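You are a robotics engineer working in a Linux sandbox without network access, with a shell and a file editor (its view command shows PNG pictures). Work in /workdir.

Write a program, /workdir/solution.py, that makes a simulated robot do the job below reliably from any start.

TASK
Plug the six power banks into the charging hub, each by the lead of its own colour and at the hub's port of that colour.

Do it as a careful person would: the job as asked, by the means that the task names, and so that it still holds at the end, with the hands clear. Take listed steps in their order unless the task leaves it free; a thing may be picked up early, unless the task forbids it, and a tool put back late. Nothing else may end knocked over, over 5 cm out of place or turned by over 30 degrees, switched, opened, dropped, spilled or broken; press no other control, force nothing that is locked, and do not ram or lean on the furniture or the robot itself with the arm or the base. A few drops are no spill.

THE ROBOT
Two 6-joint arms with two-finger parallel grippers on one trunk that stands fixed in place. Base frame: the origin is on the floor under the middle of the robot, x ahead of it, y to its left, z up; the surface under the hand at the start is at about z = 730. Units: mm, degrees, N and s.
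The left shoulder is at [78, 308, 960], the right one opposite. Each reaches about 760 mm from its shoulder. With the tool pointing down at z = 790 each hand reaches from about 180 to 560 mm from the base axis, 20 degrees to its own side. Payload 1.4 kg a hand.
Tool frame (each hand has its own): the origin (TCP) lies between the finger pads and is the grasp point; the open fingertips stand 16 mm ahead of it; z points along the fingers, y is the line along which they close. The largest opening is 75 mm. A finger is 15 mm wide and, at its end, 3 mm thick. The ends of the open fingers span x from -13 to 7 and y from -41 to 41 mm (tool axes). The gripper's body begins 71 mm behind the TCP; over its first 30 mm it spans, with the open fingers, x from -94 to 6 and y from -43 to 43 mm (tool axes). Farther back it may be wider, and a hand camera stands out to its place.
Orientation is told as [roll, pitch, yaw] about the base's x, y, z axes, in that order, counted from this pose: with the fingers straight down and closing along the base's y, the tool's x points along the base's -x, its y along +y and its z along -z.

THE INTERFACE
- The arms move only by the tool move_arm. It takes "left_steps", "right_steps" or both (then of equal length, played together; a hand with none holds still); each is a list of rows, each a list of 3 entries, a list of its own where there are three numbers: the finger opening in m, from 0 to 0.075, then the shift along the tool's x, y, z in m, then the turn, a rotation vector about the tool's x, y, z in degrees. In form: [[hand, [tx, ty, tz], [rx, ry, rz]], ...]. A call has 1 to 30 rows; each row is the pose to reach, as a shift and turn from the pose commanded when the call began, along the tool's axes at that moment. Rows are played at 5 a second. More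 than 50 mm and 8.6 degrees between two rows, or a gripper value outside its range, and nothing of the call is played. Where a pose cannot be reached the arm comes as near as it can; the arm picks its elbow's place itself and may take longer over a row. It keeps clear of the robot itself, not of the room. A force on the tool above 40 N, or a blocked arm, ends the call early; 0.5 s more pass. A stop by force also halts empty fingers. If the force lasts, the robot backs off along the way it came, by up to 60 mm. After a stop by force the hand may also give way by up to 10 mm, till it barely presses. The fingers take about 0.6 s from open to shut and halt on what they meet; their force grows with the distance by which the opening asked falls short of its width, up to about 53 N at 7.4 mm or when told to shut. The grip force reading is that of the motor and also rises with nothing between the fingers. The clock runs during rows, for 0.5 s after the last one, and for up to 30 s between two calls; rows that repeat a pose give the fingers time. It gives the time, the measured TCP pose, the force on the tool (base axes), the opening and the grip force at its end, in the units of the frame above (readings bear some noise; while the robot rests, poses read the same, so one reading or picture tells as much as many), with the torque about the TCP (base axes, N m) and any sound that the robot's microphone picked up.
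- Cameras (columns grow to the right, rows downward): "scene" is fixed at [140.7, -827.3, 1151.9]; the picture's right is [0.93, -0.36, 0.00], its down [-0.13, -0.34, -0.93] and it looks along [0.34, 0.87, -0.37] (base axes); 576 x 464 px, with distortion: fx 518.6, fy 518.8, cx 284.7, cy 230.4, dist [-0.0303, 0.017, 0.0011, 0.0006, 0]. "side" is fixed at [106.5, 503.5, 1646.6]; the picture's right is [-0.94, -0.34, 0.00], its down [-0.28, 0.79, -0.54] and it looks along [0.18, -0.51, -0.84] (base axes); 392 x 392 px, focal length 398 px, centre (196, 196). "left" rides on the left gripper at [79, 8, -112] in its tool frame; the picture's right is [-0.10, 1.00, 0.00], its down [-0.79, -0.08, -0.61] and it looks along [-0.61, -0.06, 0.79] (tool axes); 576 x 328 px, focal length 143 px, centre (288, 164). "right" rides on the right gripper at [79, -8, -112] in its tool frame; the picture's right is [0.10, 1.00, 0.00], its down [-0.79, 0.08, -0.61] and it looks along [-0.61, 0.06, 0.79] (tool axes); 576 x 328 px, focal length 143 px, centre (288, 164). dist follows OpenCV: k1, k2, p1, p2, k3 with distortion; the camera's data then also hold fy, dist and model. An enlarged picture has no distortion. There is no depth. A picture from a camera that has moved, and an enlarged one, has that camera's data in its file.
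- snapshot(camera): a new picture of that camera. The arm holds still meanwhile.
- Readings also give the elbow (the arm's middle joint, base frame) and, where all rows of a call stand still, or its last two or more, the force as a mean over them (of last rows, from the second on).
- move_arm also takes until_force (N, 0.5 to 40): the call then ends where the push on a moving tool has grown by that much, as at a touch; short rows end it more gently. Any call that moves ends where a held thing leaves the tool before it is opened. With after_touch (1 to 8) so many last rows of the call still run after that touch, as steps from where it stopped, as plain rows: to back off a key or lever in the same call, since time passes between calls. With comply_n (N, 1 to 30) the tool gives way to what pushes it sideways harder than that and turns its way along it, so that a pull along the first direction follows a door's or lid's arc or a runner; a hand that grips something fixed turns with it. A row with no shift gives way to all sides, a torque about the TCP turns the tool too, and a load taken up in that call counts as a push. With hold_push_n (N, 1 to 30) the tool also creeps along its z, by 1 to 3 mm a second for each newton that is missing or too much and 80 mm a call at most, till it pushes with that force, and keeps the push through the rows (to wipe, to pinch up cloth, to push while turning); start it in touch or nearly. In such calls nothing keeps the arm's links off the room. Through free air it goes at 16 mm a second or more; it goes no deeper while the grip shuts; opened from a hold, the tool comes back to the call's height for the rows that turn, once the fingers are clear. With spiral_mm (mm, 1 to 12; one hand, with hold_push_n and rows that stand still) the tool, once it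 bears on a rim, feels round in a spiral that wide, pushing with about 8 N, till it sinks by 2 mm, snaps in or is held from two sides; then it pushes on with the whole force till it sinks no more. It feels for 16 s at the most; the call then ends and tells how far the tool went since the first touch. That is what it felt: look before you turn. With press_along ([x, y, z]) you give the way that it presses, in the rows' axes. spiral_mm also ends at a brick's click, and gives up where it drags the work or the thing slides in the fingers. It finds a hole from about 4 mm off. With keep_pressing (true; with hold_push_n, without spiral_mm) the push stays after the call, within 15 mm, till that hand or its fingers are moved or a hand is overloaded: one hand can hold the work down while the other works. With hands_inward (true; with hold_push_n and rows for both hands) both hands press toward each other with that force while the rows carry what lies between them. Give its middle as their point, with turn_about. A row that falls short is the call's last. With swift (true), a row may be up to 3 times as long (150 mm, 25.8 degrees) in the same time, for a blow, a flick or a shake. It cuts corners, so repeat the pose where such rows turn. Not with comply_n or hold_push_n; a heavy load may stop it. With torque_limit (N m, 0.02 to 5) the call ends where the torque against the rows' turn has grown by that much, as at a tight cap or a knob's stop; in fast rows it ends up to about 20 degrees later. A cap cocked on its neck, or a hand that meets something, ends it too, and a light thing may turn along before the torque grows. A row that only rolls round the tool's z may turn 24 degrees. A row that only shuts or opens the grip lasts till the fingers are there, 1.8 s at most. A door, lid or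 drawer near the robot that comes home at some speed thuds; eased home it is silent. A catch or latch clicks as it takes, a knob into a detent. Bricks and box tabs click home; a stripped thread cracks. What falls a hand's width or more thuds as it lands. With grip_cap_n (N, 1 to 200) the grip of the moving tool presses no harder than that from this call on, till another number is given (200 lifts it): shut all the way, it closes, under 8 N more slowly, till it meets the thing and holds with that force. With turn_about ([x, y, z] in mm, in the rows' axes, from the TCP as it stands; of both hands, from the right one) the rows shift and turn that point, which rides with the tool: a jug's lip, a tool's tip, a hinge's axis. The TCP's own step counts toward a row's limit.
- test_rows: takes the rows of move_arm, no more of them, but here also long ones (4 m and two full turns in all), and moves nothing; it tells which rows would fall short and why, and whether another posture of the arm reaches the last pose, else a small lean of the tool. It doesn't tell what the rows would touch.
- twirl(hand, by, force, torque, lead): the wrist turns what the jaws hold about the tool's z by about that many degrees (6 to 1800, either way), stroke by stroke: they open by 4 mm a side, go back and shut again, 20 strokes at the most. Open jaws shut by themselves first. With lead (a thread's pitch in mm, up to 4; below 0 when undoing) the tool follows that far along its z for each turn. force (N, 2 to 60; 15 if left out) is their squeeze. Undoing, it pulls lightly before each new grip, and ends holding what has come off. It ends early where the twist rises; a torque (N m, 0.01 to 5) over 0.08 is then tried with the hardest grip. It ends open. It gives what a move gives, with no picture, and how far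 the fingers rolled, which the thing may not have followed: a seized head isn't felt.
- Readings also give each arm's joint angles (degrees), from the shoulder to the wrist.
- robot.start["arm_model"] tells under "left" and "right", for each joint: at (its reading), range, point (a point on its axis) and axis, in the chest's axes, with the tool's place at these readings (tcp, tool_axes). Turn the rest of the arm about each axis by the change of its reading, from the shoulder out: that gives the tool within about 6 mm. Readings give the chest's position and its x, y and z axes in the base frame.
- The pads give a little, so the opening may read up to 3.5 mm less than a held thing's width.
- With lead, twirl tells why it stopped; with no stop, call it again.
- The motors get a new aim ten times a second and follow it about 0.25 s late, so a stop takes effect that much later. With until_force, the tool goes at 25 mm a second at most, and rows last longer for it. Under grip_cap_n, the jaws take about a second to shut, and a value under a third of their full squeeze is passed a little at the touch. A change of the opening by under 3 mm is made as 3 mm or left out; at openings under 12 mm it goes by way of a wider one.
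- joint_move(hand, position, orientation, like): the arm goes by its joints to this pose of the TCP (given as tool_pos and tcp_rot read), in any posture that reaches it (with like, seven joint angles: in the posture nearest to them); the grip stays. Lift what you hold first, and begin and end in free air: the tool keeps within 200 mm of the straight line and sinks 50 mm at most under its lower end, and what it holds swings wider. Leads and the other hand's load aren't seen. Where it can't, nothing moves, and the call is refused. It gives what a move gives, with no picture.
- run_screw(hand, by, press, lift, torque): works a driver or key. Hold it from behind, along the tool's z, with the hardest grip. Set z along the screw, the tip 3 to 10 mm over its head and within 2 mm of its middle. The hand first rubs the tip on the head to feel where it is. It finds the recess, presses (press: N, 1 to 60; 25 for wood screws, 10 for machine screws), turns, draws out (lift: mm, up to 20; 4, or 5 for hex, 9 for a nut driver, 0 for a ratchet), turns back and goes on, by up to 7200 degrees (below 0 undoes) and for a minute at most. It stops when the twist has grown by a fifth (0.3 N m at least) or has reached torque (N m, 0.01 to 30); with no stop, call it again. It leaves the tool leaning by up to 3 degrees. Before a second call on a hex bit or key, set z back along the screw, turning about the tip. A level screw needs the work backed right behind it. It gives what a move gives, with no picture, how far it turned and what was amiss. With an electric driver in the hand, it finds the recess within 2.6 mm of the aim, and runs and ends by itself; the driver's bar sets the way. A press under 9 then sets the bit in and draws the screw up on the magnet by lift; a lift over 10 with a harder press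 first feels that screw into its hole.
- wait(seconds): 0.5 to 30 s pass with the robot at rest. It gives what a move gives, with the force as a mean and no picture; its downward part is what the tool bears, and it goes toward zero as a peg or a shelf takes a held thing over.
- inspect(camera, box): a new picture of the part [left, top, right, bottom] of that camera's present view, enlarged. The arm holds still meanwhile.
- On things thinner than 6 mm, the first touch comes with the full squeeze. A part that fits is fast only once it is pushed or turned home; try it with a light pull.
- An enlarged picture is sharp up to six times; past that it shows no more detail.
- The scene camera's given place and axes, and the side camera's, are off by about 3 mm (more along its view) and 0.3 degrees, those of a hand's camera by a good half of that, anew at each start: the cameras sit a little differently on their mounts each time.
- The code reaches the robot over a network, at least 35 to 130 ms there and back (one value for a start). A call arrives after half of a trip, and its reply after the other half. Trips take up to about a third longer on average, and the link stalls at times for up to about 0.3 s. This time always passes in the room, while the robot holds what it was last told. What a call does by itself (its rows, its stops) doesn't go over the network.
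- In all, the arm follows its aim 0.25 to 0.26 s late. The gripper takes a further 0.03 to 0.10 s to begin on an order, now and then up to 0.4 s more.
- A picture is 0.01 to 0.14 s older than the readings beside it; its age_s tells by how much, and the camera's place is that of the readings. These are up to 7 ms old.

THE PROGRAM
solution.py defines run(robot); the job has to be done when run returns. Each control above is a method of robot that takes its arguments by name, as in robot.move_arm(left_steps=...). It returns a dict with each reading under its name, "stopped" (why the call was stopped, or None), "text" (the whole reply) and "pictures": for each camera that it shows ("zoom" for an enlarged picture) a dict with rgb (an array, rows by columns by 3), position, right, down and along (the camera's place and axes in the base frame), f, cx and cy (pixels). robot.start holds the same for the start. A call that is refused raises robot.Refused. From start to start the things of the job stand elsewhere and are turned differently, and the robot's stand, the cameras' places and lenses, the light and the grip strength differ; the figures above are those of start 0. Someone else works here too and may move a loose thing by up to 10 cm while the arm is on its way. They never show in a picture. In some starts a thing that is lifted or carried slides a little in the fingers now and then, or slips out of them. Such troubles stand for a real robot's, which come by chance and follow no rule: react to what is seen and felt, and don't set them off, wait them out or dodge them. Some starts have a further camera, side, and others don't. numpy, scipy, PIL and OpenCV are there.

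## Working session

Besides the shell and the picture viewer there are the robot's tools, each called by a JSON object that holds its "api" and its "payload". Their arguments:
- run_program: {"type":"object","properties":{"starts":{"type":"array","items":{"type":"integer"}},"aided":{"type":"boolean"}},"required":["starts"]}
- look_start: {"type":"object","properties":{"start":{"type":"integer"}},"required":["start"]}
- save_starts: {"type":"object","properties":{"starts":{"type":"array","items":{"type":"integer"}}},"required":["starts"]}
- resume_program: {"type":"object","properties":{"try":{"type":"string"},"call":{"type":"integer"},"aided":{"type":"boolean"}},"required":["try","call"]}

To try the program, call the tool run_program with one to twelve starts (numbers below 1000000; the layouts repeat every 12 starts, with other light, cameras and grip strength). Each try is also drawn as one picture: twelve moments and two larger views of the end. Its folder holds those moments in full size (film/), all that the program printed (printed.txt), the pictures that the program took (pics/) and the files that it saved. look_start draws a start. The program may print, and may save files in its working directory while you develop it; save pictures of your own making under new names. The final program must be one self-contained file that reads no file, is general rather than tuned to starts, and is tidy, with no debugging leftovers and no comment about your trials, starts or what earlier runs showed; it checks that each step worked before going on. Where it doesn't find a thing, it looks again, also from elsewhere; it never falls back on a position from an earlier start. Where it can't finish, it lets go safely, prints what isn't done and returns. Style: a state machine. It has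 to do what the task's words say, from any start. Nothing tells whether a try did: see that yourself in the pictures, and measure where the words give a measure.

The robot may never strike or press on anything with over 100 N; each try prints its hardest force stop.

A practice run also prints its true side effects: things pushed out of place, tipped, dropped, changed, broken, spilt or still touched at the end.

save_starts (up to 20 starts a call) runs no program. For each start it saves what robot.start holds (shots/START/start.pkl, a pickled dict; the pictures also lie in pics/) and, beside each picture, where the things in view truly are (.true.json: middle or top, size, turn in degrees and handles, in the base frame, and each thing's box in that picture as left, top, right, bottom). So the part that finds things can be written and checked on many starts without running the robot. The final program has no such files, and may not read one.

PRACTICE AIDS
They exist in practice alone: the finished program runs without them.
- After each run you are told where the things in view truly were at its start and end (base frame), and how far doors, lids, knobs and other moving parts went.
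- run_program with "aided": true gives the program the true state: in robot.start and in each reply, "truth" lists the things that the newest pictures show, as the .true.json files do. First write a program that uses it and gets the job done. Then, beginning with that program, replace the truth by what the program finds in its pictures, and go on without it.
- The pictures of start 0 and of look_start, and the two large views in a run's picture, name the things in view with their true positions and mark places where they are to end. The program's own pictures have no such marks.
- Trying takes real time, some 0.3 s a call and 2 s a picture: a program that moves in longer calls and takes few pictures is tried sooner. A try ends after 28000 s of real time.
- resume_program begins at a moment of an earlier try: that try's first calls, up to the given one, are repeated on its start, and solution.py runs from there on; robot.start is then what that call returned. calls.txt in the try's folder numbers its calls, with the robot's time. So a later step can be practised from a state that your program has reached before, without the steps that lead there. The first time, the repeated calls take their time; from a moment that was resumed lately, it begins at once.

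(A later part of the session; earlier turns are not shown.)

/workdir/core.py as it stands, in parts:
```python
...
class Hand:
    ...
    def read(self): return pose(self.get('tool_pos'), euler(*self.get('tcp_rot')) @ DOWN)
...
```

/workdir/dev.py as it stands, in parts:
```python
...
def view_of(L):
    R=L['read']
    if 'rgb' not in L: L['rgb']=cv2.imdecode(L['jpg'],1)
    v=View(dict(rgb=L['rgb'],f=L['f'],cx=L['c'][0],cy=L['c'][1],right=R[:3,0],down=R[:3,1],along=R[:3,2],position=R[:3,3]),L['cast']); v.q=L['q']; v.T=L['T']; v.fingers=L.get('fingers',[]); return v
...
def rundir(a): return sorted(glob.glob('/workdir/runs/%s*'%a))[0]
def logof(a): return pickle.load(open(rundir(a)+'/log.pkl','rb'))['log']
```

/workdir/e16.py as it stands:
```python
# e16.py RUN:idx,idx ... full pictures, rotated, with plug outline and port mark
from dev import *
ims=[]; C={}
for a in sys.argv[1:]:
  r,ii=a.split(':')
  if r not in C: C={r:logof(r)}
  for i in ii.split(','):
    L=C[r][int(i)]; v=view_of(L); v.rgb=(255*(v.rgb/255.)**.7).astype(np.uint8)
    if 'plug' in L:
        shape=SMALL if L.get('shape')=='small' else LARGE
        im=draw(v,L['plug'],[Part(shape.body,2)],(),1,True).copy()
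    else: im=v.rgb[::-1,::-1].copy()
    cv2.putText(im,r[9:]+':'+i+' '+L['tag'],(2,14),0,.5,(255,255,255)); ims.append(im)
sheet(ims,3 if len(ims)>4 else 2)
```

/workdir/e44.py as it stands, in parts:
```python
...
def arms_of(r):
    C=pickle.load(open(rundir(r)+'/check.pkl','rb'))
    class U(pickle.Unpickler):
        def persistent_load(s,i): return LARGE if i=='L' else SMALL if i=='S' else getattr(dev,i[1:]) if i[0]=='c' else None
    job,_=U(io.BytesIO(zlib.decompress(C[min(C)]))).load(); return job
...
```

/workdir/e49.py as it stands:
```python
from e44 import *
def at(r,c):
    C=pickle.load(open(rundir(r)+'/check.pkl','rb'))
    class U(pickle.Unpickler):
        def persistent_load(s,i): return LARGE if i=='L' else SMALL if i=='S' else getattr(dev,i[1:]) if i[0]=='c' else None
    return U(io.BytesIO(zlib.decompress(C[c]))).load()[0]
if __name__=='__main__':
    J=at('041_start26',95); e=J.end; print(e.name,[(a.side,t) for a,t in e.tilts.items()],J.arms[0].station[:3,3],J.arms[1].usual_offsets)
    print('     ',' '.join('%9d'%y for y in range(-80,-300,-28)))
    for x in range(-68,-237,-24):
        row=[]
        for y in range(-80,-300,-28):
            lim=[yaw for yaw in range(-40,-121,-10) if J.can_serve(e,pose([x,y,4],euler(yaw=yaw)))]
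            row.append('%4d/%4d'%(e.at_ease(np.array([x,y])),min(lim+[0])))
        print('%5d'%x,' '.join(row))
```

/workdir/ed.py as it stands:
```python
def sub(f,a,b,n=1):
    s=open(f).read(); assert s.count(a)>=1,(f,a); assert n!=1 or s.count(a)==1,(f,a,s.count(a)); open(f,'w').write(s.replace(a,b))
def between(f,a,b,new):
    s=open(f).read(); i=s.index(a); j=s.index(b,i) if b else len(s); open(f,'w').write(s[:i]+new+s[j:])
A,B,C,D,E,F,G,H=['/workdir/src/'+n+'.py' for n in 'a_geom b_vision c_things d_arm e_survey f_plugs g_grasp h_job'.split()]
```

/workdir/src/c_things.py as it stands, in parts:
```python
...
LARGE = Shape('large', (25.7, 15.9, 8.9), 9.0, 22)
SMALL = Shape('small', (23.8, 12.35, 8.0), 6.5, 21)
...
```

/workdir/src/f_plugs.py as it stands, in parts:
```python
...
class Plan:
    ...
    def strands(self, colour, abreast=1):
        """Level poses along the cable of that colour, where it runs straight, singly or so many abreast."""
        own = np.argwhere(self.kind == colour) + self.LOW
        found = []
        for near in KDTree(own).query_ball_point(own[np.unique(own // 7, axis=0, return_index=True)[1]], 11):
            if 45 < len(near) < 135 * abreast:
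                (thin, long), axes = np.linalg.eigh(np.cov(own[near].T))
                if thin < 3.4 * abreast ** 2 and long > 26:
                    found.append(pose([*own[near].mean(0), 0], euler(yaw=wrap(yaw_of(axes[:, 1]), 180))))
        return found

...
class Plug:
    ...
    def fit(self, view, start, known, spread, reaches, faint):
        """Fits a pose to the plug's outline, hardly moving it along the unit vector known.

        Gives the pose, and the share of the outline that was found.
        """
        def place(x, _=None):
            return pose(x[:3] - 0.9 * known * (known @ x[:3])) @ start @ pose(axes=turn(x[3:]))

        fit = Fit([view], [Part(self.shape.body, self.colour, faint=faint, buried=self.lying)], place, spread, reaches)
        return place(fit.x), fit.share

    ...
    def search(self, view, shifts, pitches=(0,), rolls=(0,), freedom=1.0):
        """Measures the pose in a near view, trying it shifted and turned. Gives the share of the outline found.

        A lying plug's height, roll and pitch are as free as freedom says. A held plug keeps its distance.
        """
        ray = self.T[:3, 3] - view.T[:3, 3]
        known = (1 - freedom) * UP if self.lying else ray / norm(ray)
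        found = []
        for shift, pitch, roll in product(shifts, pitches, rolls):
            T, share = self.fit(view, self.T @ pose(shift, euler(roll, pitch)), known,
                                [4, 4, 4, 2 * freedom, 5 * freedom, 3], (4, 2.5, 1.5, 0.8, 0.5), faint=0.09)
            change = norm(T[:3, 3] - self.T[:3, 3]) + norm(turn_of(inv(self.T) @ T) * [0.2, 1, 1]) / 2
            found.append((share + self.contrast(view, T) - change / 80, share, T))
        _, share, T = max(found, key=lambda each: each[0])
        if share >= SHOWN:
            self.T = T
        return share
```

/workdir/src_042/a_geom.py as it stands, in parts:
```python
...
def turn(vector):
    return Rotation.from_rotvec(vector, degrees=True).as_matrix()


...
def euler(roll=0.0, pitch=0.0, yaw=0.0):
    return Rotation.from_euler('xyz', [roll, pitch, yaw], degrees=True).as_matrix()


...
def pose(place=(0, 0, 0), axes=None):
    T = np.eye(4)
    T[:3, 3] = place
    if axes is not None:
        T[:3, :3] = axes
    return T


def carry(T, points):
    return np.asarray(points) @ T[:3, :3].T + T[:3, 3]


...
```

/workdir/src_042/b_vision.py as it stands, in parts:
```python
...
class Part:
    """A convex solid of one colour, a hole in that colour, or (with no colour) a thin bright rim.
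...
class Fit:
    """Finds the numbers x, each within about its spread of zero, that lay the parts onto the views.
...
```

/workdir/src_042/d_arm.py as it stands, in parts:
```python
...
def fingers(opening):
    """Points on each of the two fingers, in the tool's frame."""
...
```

View /workdir/v/m.png

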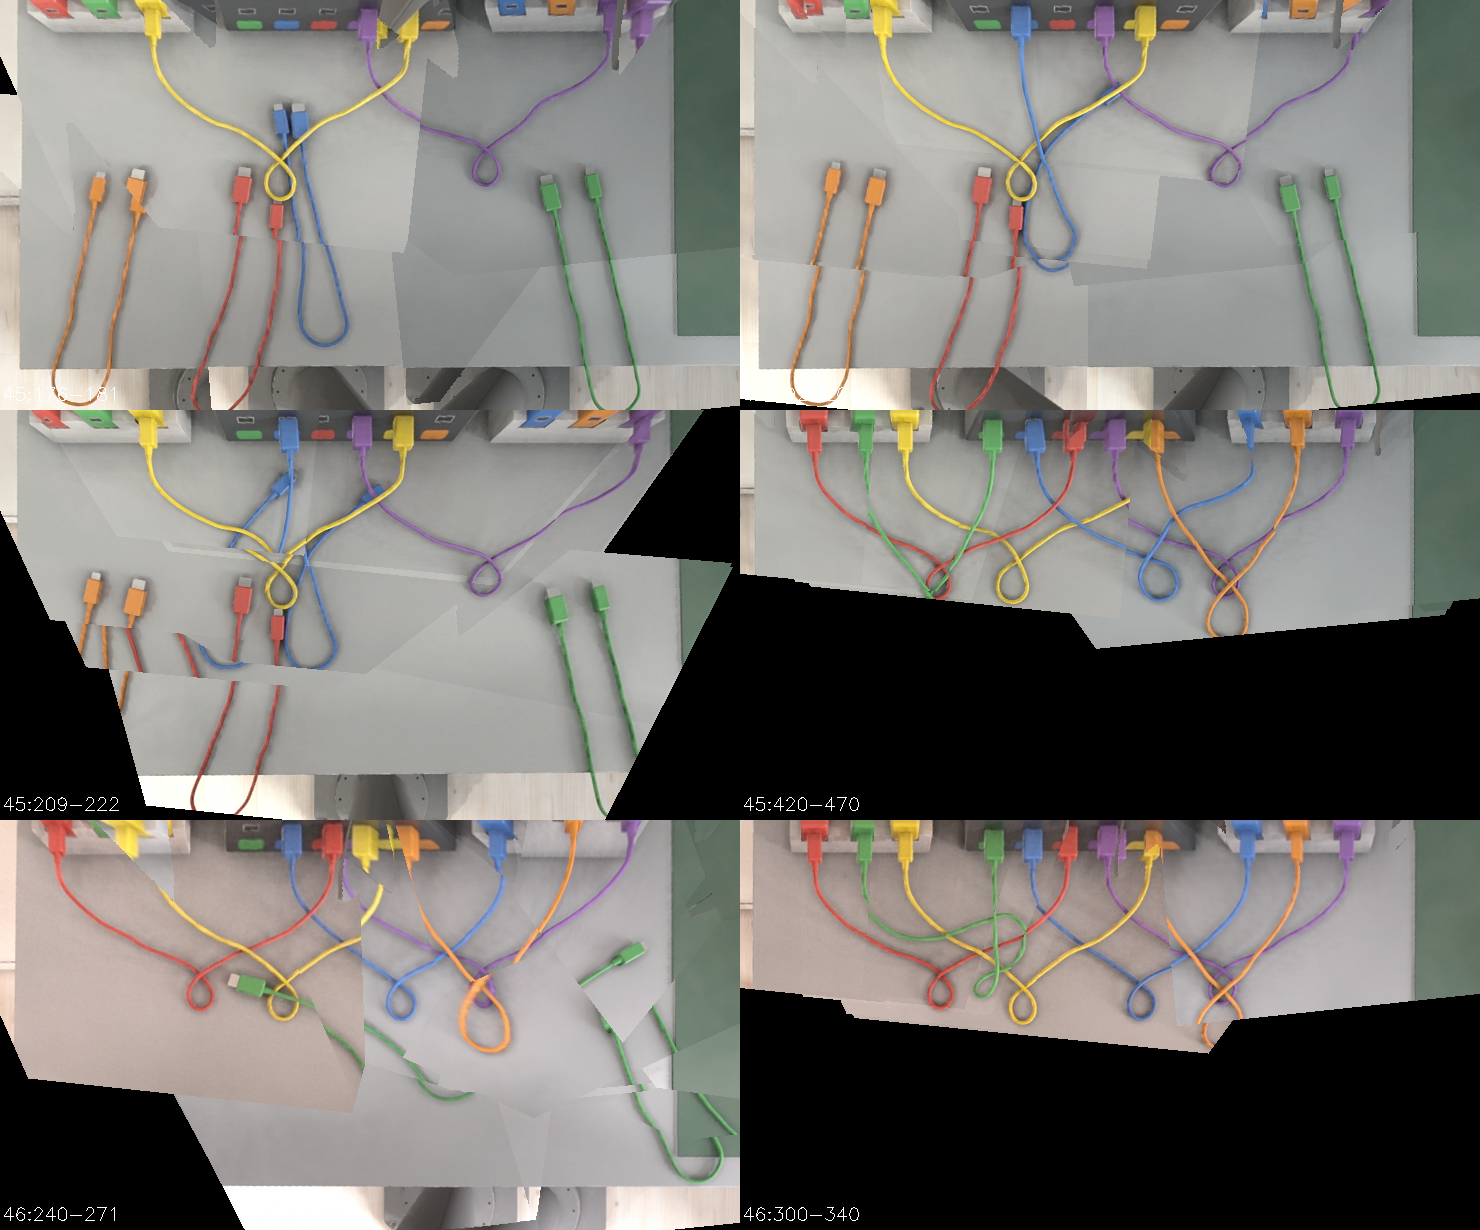

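```bash
cd /workdir && python e16.py 047_start45:78,83,85,90,112,76; grep "held" runs/047_start45/out.txt | awk '{print}' | cut -c1-130 | awk 'NR%2==0' | head -30; cat e43.py | head -30
```

```text
  held 0.75 [-0.2 0.2 -0.1] [0.6 -1.1 1.3] gap 14.8 seat [-2.3 3.6 -7.0 0.2 0.6 4.2] #56
  held 0.78 [-0.2 0.0 -0.0] [-0.4 -1.0 -0.2] gap 14.8 seat [-1.4 3.4 -7.2 -0.4 -3.8 -0.1] #64
  held 0.64 [-0.2 0.0 -0.3] [0.3 -1.8 -0.0] gap 11.2 seat [2.6 3.8 -1.9 1.4 0.7 5.8] #78
  held 0.64 [-0.1 -0.0 -0.1] [0.5 -0.5 0.3] gap 11.2 seat [3.4 4.5 -1.9 3.1 0.2 7.4] #85
  held 0.69 [-1.3 -0.2 0.4] [0.0 0.3 -0.1] gap 11.2 seat [2.6 4.2 -1.6 3.5 0.4 6.8] #100
  held 0.73 [-0.1 0.1 -0.1] [1.4 -1.2 0.7] gap 11.2 seat [-1.2 3.6 -1.1 3.8 -1.3 4.9] #112
  held 0.68 [0.1 0.2 0.3] [-0.1 -0.1 0.0] gap 11.2 seat [-0.7 4.3 -0.1 3.6 -1.0 5.8] #128
  held 0.51 [-0.2 0.1 -0.3] [0.5 -1.6 0.9] gap 11.2 seat [4.3 -0.0 -0.5 0.4 -2.9 -1.3] #147
  held 0.68 [1.0 -0.1 -0.8] [-0.6 -0.8 -0.8] gap 14.8 seat [0.1 -0.1 0.2 -0.6 -0.3 -0.8] #190
  held 0.69 [-1.2 -0.2 0.9] [0.9 0.3 -0.2] gap 11.2 seat [1.2 3.7 -0.0 0.9 -0.0 4.0] #241
  held 0.58 [-0.1 -0.0 -0.1] [0.2 -0.6 -0.5] gap 11.2 seat [2.2 4.3 -0.7 1.6 -0.5 3.1] #247
  held 0.70 [-1.3 3.8 0.8] [0.5 -0.8 4.9] gap 11.2 seat [-1.2 3.8 0.2 0.5 -0.4 4.9] #266
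  held 0.82 [-1.1 0.0 0.9] [0.4 -0.5 0.2] gap 14.8 seat [-2.1 0.0 0.1 0.4 -0.5 0.2] #286
  held 0.61 [0.0 -0.1 0.1] [-0.6 1.4 -1.4] gap 11.2 seat [-0.9 0.1 -0.1 -0.6 1.5 -2.6] #299
  held 0.57 [-1.3 3.8 0.8] [0.2 -0.9 3.7] gap 11.2 seat [1.2 3.8 0.6 0.2 -1.2 3.7] #339
  held 0.62 [0.1 -0.3 0.1] [1.0 0.2 0.5] gap 11.2 seat [3.9 3.7 -0.6 1.5 -2.3 3.9] #345
  held 0.74 [-1.5 0.3 0.5] [0.7 0.4 -0.1] gap 14.8 seat [-0.4 0.3 -0.3 0.7 0.3 -0.1] #375
# insertions by tilt
import glob,re,collections
rows=collections.defaultdict(list)
for d in sorted(glob.glob('/workdir/runs/03[3-7]*')+glob.glob('/workdir/runs/04[1-9]*')):
    try: txt=open(d+'/out.txt').read()
    except: continue
    for blk in txt.split('> study')[1:]:
        blk=blk.split('> scan')[0].split('> review')[0]
        m=re.search(r'grasp (\w+) firm tilt (\d+)',blk)
        if not m or '> offer' not in blk: continue
        w=blk.split()
        rows[m[2]].append((d[-11:],w[0][0]+w[1][0].upper(),m[1][0],blk.count('> offer'),blk.count('  tip'),'snap' in blk))
for t,r in rows.items():
    print(t,len(r),'offers %.2f tips %.2f snap %.2f'%tuple(sum(x[k] for x in r)/len(r) for k in(3,4,5)))
print(rows['41'])
print([x for x in rows['30'] if x[3]>1 or not x[5]])
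```

View /workdir/v/m.png

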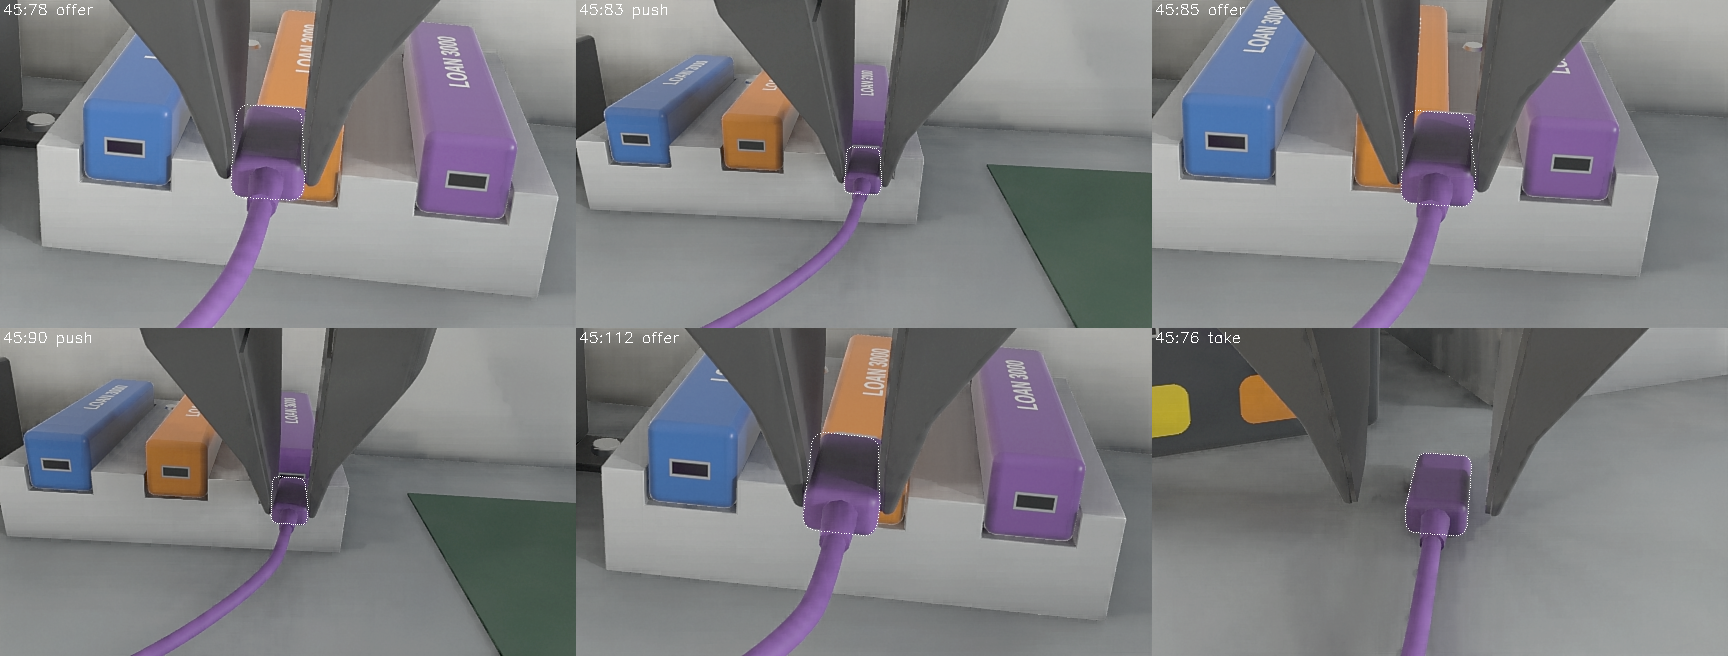

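```bash
cd /workdir && cat > e54.py <<'E'
import glob,re,collections,numpy as np
rows=[]
for d in sorted(glob.glob('/workdir/runs/03[67]*')+glob.glob('/workdir/runs/04[127]*')):
    try: txt=open(d+'/out.txt').read()
    except: continue
    for blk in txt.split('> study')[1:]:
        blk=blk.split('> scan')[0].split('> review')[0]
        m=re.search(r'grasp (\w+) firm',blk)
        if not m: continue
        w=blk.split()
        for k,o in enumerate(blk.split('> offer')[1:]):
            h=re.findall(r'held ([\d.]+).*seat \[(.*?)\] #(\d+)',o); go=re.findall(r'go (?:stuck )?\[(.*?)\]',o)
            if not h or not go or ' F ' not in o: continue
            rows.append((d[-11:],w[0][0],w[1][0],m[1][0],k,float(h[-1][0]),np.array(h[-1][1].split(),float),np.array(go[0].split(),float),'snap' in o,int(h[-1][2])))
if __name__=='__main__':
  for sh in 'ls':
    for arm in 'lr':
        R=[r for r in rows if r[2]==sh and r[3]==arm]
        for ok in (True,False):
            S=np.array([r[6] for r in R if r[8]==ok])
            if len(S): print(sh,arm,ok,len(S),'mean',S.mean(0).round(1),'sd',S.std(0).round(1))
  by=collections.defaultdict(list)
  for r in rows: by[r[0],r[3]].append(r)
  for k,R in by.items():
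    S=np.array([r[6] for r in R]); print(k[0][-2:],k[1],'y%.1f yaw%.1f±%.1f roll%.1f miss %d/%d'%(S[:,1].mean(),S[:,5].mean(),S[:,5].std(),S[:,3].mean(),sum(not r[8] for r in R),len(R)),end=' | ' if k[1]!=list(by)[list(by).index(k)-1][1] and list(by).index(k)%3<2 else '\n')
E
python e54.py
```

```text
l l True 90 mean [ 0.2 -0.2  0.4 -0.3 -0.  -1. ] sd [1.7 0.9 1.4 0.8 1.5 0.8]
l l False 4 mean [-0.4 -0.4  0.1 -0.4 -0.6 -1. ] sd [1.9 0.6 0.6 0.6 1.2 1. ]
l r True 70 mean [ 0.2  0.6 -0.1  0.3 -0.4  0.8] sd [1.8 1.3 1.5 0.8 1.2 0.8]
l r False 8 mean [ 1.8  2.  -1.5  0.4 -2.4  1.6] sd [ 3.8  1.6  3.3  0.7 12.   1.3]
s l True 79 mean [ 0.3 -0.3  0.4 -0.4 -0.1 -1.8] sd [2.3 0.8 1.6 0.7 1.5 1.2]
s l False 17 mean [-1.7 -0.7 -0.  -0.9  0.5 -2.6] sd [3.3 1.1 1.2 1.  2.3 1.6]
s r True 77 mean [ 0.6  0.8  0.2  0.3 -0.6  1.7] sd [1.8 1.4 1.3 0.9 1.6 1.6]
s r False 39 mean [ 1.2  2.1  0.7  0.7 -0.7  3.3] sd [2.5 1.6 2.  1.3 1.  1.9]
12 r y0.1 yaw1.6±1.2 roll0.3 miss 1/11 | 12 l y-0.9 yaw-1.3±0.4 roll-0.6 miss 0/2 | 14 r y0.5 yaw1.8±0.9 roll0.1 miss 2/11
14 l y-0.5 yaw-1.6±0.4 roll-0.8 miss 0/3 | 15 r y-1.3 yaw1.3±0.8 roll0.3 miss 0/6 | 15 l y-0.5 yaw-2.1±1.1 roll-0.2 miss 1/7
16 l y-0.2 yaw-1.2±0.7 roll-0.2 miss 0/6
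16 r y1.1 yaw1.9±1.1 roll0.2 miss 1/7 | 18 l y-0.8 yaw-1.5±0.8 roll-0.9 miss 1/11
18 r y0.7 yaw1.3±0.1 roll-0.3 miss 0/2 | 23 r y0.7 yaw2.6±1.4 roll0.6 miss 4/10
23 l y-0.1 yaw-2.1±0.7 roll-0.8 miss 0/6
13 l y0.2 yaw-1.2±0.8 roll-0.5 miss 1/10
13 r y-0.6 yaw1.3±0.8 roll0.2 miss 0/3 | 17 l y0.7 yaw-0.8±0.6 roll-0.2 miss 0/9
17 r y0.5 yaw2.4±1.7 roll0.7 miss 1/4 | 19 l y-1.5 yaw-1.9±1.2 roll-0.5 miss 2/9 | 19 r y1.8 yaw1.7±0.6 roll0.9 miss 1/6
20 r y0.7 yaw1.5±1.4 roll0.6 miss 0/5
20 l y0.0 yaw-0.6±0.9 roll-0.2 miss 1/8 | 21 l y0.6 yaw-1.2±0.5 roll-0.2 miss 0/8
21 r y1.5 yaw2.6±1.5 roll0.7 miss 1/5 | 22 r y0.4 yaw0.0±1.0 roll0.0 miss 0/4
22 l y-1.8 yaw-0.9±0.9 roll-0.1 miss 1/9
26 r y1.9 yaw1.3±1.3 roll-0.1 miss 10/16 | 26 l y1.7 yaw-1.0±0.4 roll0.1 miss 0/3 | 28 r y3.1 yaw2.0±1.7 roll0.9 miss 3/10
28 l y-1.1 yaw-1.9±1.4 roll-0.5 miss 0/5 | 30 l y-0.9 yaw-2.2±1.4 roll-0.5 miss 2/9
30 r y0.7 yaw-0.7±1.2 roll-0.4 miss 0/5
26 r y1.0 yaw0.3±1.0 roll0.3 miss 1/6
26 l y1.3 yaw-1.4±0.8 roll-0.2 miss 0/4 | 36 r y0.3 yaw1.3±0.9 roll-0.0 miss 3/14
36 l y-2.0 yaw-1.1±0.0 roll0.2 miss 1/2 | 37 l y-1.0 yaw-0.8±0.7 roll0.0 miss 0/9
37 r y-0.1 yaw1.0±1.3 roll0.2 miss 0/3
38 r y1.9 yaw1.1±0.7 roll0.1 miss 0/8
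38 l y-0.9 yaw-4.1±1.4 roll-1.4 miss 2/6 | 39 r y3.1 yaw1.2±1.3 roll0.0 miss 1/7
39 l y0.1 yaw-1.3±0.6 roll0.0 miss 0/6 | 40 r y-1.7 yaw0.7±0.5 roll0.2 miss 1/8 | 40 l y-0.4 yaw-2.3±1.1 roll-0.1 miss 1/6
41 l y-0.9 yaw-1.9±0.9 roll-0.8 miss 2/9
41 r y0.0 yaw-0.0±0.6 roll-0.1 miss 0/5 | 42 l y-0.1 yaw-1.0±0.7 roll0.0 miss 0/11
42 r y1.3 yaw4.2±1.9 roll0.3 miss 2/3 | 43 r y1.8 yaw2.4±1.0 roll0.1 miss 0/4
43 l y0.3 yaw-1.0±0.8 roll-0.2 miss 0/8
44 r y-0.9 yaw1.1±0.8 roll0.5 miss 1/8 | 44 l y-1.2 yaw-2.4±1.3 roll-0.5 miss 3/7 | 45 r y4.0 yaw4.7±1.7 roll1.8 miss 13/17
45 l y0.1 yaw-0.9±0.8 roll-0.3 miss 0/8 | 46 r y-0.7 yaw0.6±0.7 roll0.3 miss 1/6 | 46 l y1.4 yaw-1.4±1.3 roll-1.0 miss 3/9
```

```bash
cd /workdir && cat > e55.py <<'E'
# lateral error of the held estimate, judged by seated plugs
from e49 import *
import re,glob
def squared(held):
    y=held[:3,1]; t=np.array([0,np.sign(y[1]),0]); ax=np.cross(y,t)
    return pose(held[:3,3],turn(np.degrees(ax))@held[:3,:3])
def refit(v,plug,hand,side,spread,mask):
    start=hand@squared(inv(hand)@plug.T); ray=start[:3,3]-v.T[:3,3]; known=ray/norm(ray); half=plug.shape.half
    def place(x,_=None): return pose(x[:3]-.9*known*(known@x[:3]))@start@pose(axes=turn(x[3:]))
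    shown=(lambda p:(p[:,1]*side<half[1]-2.5)|(p[:,0]<3-half[0])) if mask else None
    f=Fit([v],[Part(plug.shape.body,plug.colour,faint=.09,shown=shown)],place,[4,4,4,spread,5,spread],(2.5,1.5,.8,.5))
    return place(f.x),f.share
def job(r):
    txt=open(rundir(r)+'/out.txt').read(); L=logof(r); A={a.side:a for a in arms_of(r).arms}; out=[]
    for o in txt.split('> offer')[1:]:
        o=o.split('> ')[0]; h=re.findall(r'held ([\d.]+).*seat \[(.*?)\] #(\d+)',o); t=re.findall(r'tip \[(.*?)\] #(\d+)',o)
        if not h or 'snap' not in o: continue
        l=L[int(h[-1][2])]; v=view_of(l); a=A[l['side']]; hand=v.T@inv(a.mount); shape=LARGE if l['shape']=='large' else SMALL
        plug=Plug(l['colour'],shape,l['plug'],False); Tf=L[int(t[-1][1])]['plug']; y0=float(t[-1][0].split()[1])
        row=[y0]
        for spread,mask in ((.3,0),(.3,1),(1,1),(3,1)):
            T,s=refit(v,plug,hand,a.sign,spread,mask)
            row.append(y0+carry(Tf@inv(plug.T)@T,shape.tip)[1]-carry(Tf,shape.tip)[1])
        out.append((r,shape.name,a.side,row,float(h[-1][1].split()[1])))
    return out
if __name__=='__main__':
    RUNS=[d[14:] for d in sorted(glob.glob('/workdir/runs/04[27]*'))]+['041_start28','041_start30']
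    R=sum(mp.Pool(4).map(job,RUNS),[])
    for sh in ('large','small'):
        for side in ('left','right'):
            S=np.array([r[3] for r in R if r[1:3]==(sh,side)]); print(sh,side,len(S),'mean',S.mean(0).round(2).tolist(),'sd',S.std(0).round(2).tolist())
    print([np.round(r[3],1).tolist() for r in R if r[0].endswith('45') and r[2]=='right'])
E
python e55.py
```

```text
large left 45 mean [-0.28, 0.18, 0.27, 0.12, 0.02] sd [0.45, 0.3, 0.29, 0.3, 0.44]
large right 38 mean [0.35, 0.11, 0.03, 0.13, 0.26] sd [0.48, 0.37, 0.35, 0.36, 0.5]
small left 40 mean [-0.98, -0.1, 0.01, -0.06, -0.28] sd [0.83, 0.64, 0.56, 0.58, 0.92]
small right 40 mean [0.88, 0.2, 0.05, 0.08, 0.27] sd [0.83, 0.52, 0.45, 0.46, 0.64]
[[0.4, 0.4, 0.5, 0.5, 0.5], [3.0, 0.3, 0.4, 0.4, 1.8], [2.5, 0.1, 0.1, 0.1, 1.7], [2.0, -0.5, -0.5, -0.1, 0.0]]
```

```bash
cd /workdir && cat > ed47.py <<'E'
from ed import *
sub(F,'''        Gives the pose, and the share of the outline that was found.
        """
        def place(x, _=None):
            return pose(x[:3] - 0.9 * known * (known @ x[:3])) @ start @ pose(axes=turn(x[3:]))

        fit = Fit([view], [Part(self.shape.body, self.colour, faint=faint, buried=self.lying)], place, spread, reaches)
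''','''        Gives the pose, and the share of the outline that was found. A finger hides a held plug's nearer side.
        """
        def place(x, _=None):
            return pose(x[:3] - 0.9 * known * (known @ x[:3])) @ start @ pose(axes=turn(x[3:]))

        def shown(points):
            inset = self.shape.half - points * [-1, np.sign(carry(inv(start), view.T[:3, 3])[1]), 0]
            return self.lying | (inset[:, 0] < 3) | (inset[:, 1] > 2.5)

        fit = Fit([view], [Part(self.shape.body, self.colour, False, shown, faint, self.lying)], place, spread, reaches)
''')
sub(F,'''as free as freedom says. A held plug keeps its distance.
''','''as free as freedom says.
        A held plug keeps its distance, and stays square to the fingers.
''')
sub(F,'''        found = []
        for shift, pitch, roll in product(shifts, pitches, rolls):
            T, share = self.fit(view, self.T @ pose(shift, euler(roll, pitch)), known,
                                [4, 4, 4, 2 * freedom, 5 * freedom, 3], (4, 2.5, 1.5, 0.8, 0.5), faint=0.09)
''','''        spread = [4, 4, 4] + ([2 * freedom, 5 * freedom, 3] if self.lying else [0.3, 5, 0.3])
        found = []
        for shift, pitch, roll in product(shifts, pitches, rolls):
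            T, share = self.fit(view, self.T @ pose(shift, euler(roll, pitch)), known, spread, (4, 2.5, 1.5, 0.8, 0.5), 0.09)
''')
E
python ed47.py; grep -h "  pinch\|  hoist\|  tug" runs/047_start4[345]/out.txt | cut -c1-130; grep -B8 -A3 "force on the tool" runs/047_start45/out.txt | cut -c1-170 | head -14; grep -B6 "shut to 0 mm on it $" runs/047_start42/out.txt | cut -c1-150;  python e16.py 047_start43:196,264,268 047_start44:197 047_start42:116,117
```

```text
  hoist left [-111.6 35.0] [-307.2 137.3] [-310.0 60.0] cost 4.3 hook 39 [-96.0 38.0] hang 214 yaw 0>0 spot -90 #17
  pinch 3.1 [-4.3 -4.2 0.0] 1 [0.6 5.7 7.8]
  hoist left [-61.1 -87.3] [-259.3 13.1] [-310.0 -100.0] cost 3.6 hook 26 [-137.5 41.4] hang 222 yaw -15>45 spot -105 #98
  pinch 2.4 [-1.1 3.8 0.0] 1 [1.1 4.2 5.9]
  hoist right [-75.6 -185.3] [-282.5 -122.3] [-290.0 -140.0] cost 2.5 hook 0 [-108.7 -270.1] hang 222 yaw -14>-29 spot 75 #132
  pinch 2.0 [-0.4 1.8 0.0] 1 [1.6 -3.4 6.3]
  hoist right [-101.6 -239.8] [-302.9 -137.2] [-290.0 -140.0] cost 4.4 hook 0 [-93.7 -227.9] hang 214 yaw -35>-29 spot 54 #195
  pinch 0.0 [3.4 3.2 0.0] 1 [2.5 -2.9 8.3]
  hoist right [-126.2 96.2] [-256.2 -61.4] [-290.0 -60.0] cost 4.0 hook 0 [-198.1 -263.3] hang 222 yaw 12>-59 spot 102 #242
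  pinch 2.0 [-3.8 0.7 0.0] 1 [-0.2 -2.3 3.9]
  hoist right [-186.8 -257.4] [-294.3 -71.2] [-290.0 -60.0] cost 3.0 hook 0 [-202.1 -256.3] hang 214 yaw -39>-59 spot 50 #263
  pinch 0.0 [4.7 2.9 0.0] 1 [-0.0 -0.6 7.9]
  hoist right [-176.7 -251.5] [-296.9 -78.0] [-290.0 -60.0] cost 3.3 hook 0 [-151.9 -255.1] hang 238 yaw -15>-59 spot 74 #267
  pinch 0.0 [0.2 -1.4 0.0] 1 [2.8 -3.2 5.9]
  hoist right [-58.0 -193.1] [-281.8 -188.4] [-310.0 -140.0] cost 3.6 hook 0 [-135.7 -266.1] hang 214 yaw 20>-29 spot 110 #90
  pinch 2.6 [-1.7 -2.6 0.0] 1 [0.1 -6.6 3.8]
  hoist right [-34.8 -44.6] [-236.5 -94.4] [-310.0 -140.0] cost 2.2 hook 20 [-99.8 -235.9] hang 230 yaw 32>-29 spot 122 #161
  pinch 2.5 [-0.1 -4.5 0.0] 1 [1.5 -5.8 3.8]
  hoist left [-101.3 -90.7] [-327.2 -128.8] [-330.0 -100.0] cost 3.2 hook 0 [-151.8 47.1] hang 230 yaw -3>45 spot -93 #196
  pinch 0.5 [-2.5 2.4 0.0] 1 [2.0 1.6 8.4]
  hoist right [-279.1 -126.9] [-109.7 -232.8] [-270.0 -160.0] cost 5.0 hook 0 [-123.9 49.0] hang 254 yaw 76>59 spot -13 #206
  pinch 3.4 [1.6 0.7 0.0] 1 [0.5 -2.1 1.5]
  tug left [-158.0 39.3] [-245.1 44.9] [-38.6 -10.4] cost 0.1 hook 0 [-195.8 37.9]  #19
  pinch 3.2 [-0.1 -0.9 0.0] 1 [-0.4 3.9 1.0]
  hoist right [-57.3 -152.5] [-239.2 -44.1] [-310.0 -160.0] cost 2.3 hook 0 [-88.0 -182.0] hang 222 yaw -36>0 spot 53 #37
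  pinch 2.9 [1.9 -6.5 0.0] 1 [0.5 -2.2 3.7]
  hoist right [-92.1 59.0] [-313.9 18.1] [-330.0 40.0] cost 3.0 hook 7 [-141.8 -94.1] hang 230 yaw -8>-29 spot 81 #181
  pinch 3.2 [-2.7 -4.3 0.0] 1 [1.1 -1.1 3.3]
  tug right [-23.6 78.5] [-172.4 21.8] [-38.9 -38.9] cost -1.5 hook 0 [-73.4 64.5]  #208
  pinch 3.2 [2.8 -0.8 0.0] 1 [2.2 -0.2 1.5]
  tug left [-55.7 -32.2] [-228.3 43.3] [41.4 154.5] cost 9.3 hook 0 [-133.9 38.6]  #218
  pinch 3.2 [3.1 0.5 0.0] 1 [-0.1 -4.7 0.5]
  tug left [-44.4 56.8] [-126.6 118.7] [-145.0 0.0] cost -0.8 hook 0 [-168.1 109.2]  #224
  pinch 3.2 [-0.5 1.4 0.0] 1 [1.9 -0.1 -0.1]
  tug left [-149.3 223.5] [-182.0 68.2] [-65.0 -112.6] cost -1.2 hook 22 [-177.6 99.8]  #330
  pinch 3.2 [0.2 -1.9 0.0] 1 [-0.3 1.0 0.1]
> scan  @53 96s
choose r rL(-148,96,-6):0.0 rS(-196,28,-6):5.9
> study red small plug @55 98s
  study [-196.3 28.9 4.1] [3.9 -0.0 -7.0] 1.54 #23
  grasp right firm tilt 30 play 9 sweep 0 cost 5.0 snag 22 shove 0 drop [-236.0 98.0] 58
  lying 0.90 [-2.5 -0.1 2.9] 7.1 [1.8 3.6 -6.7] corner [7.1 2.3 49.1] #27
  err [-0.7 -1.0 2.0]
  lying 0.80 [0.8 -0.7 -2.1] 5.0 [1.8 3.5 -6.6] corner [-1.9 0.7 -0.8] #28
   ! 117.8 stopped in row 3 (right hand): the force on the tool passed its limit at 40 N (the readings are from after the stop); the commanded pose is now the measured on
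TROUBLE the right arm was stopped: stopped in row 3 (right hand): the force on the tool passed its limit at 40 N (the readings are from after the stop); the commanded pos
> scan  @74 121s
choose ypbrog gL(-171,-214,14):0.4 gS(-160,-257,14):0.2 bL(-95,36,9):3.3 bS(-91,58,11):2.8 rL(-159,97,-7):1.3 rS(-194,59,-3):1.0 pL(-57,-152,-24):0.0y38 pS(-38,-113,-28):
> trace yellow small plug @90 142s
  study [-121.0 -23.0 4.4] [-1.4 -0.2 0.4] 1.30 #113
  grasp left firm tilt 30 play 9 sweep 0 cost 3.1 snag 32 shove 0 
  lying 0.81 [-1.2 0.6 1.4] 5.9 [-0.6 0.3 -0.8] corner [3.0 -3.6 50.5] #115
  err [0.3 0.1 -1.1]
  lying 0.73 [0.7 0.6 1.4] 7.3 [1.1 1.7 -20.7] corner [0.3 -3.9 -2.0] #116
  gap 0.0 [3.3 -5.8 1.0]
TROUBLE the fingers shut to 0 mm on it 
```

```bash
cd /workdir && python dry.py 2>&1 | tail -5; cp -r src src_048; wc -l src/*
```

```text
{'scan': 15, 'choose': 14, 'study': 10, 'T: it is not where it was seen': 1, 'recover': 10, 'trace': 11, 'pinch': 10, 'T: its cable is not where it w': 6, 'hover': 2, 'descend': 2, 'take': 2, 'lift': 2, 'pull': 4, 'T: its cable slipped out of th': 3, 'shift': 1}
   110 src/a_geom.py
   230 src/b_vision.py
    80 src/c_things.py
   190 src/d_arm.py
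    80 src/e_survey.py
   199 src/f_plugs.py
   204 src/g_grasp.py
   934 src/h_job.py
  2027 total
```

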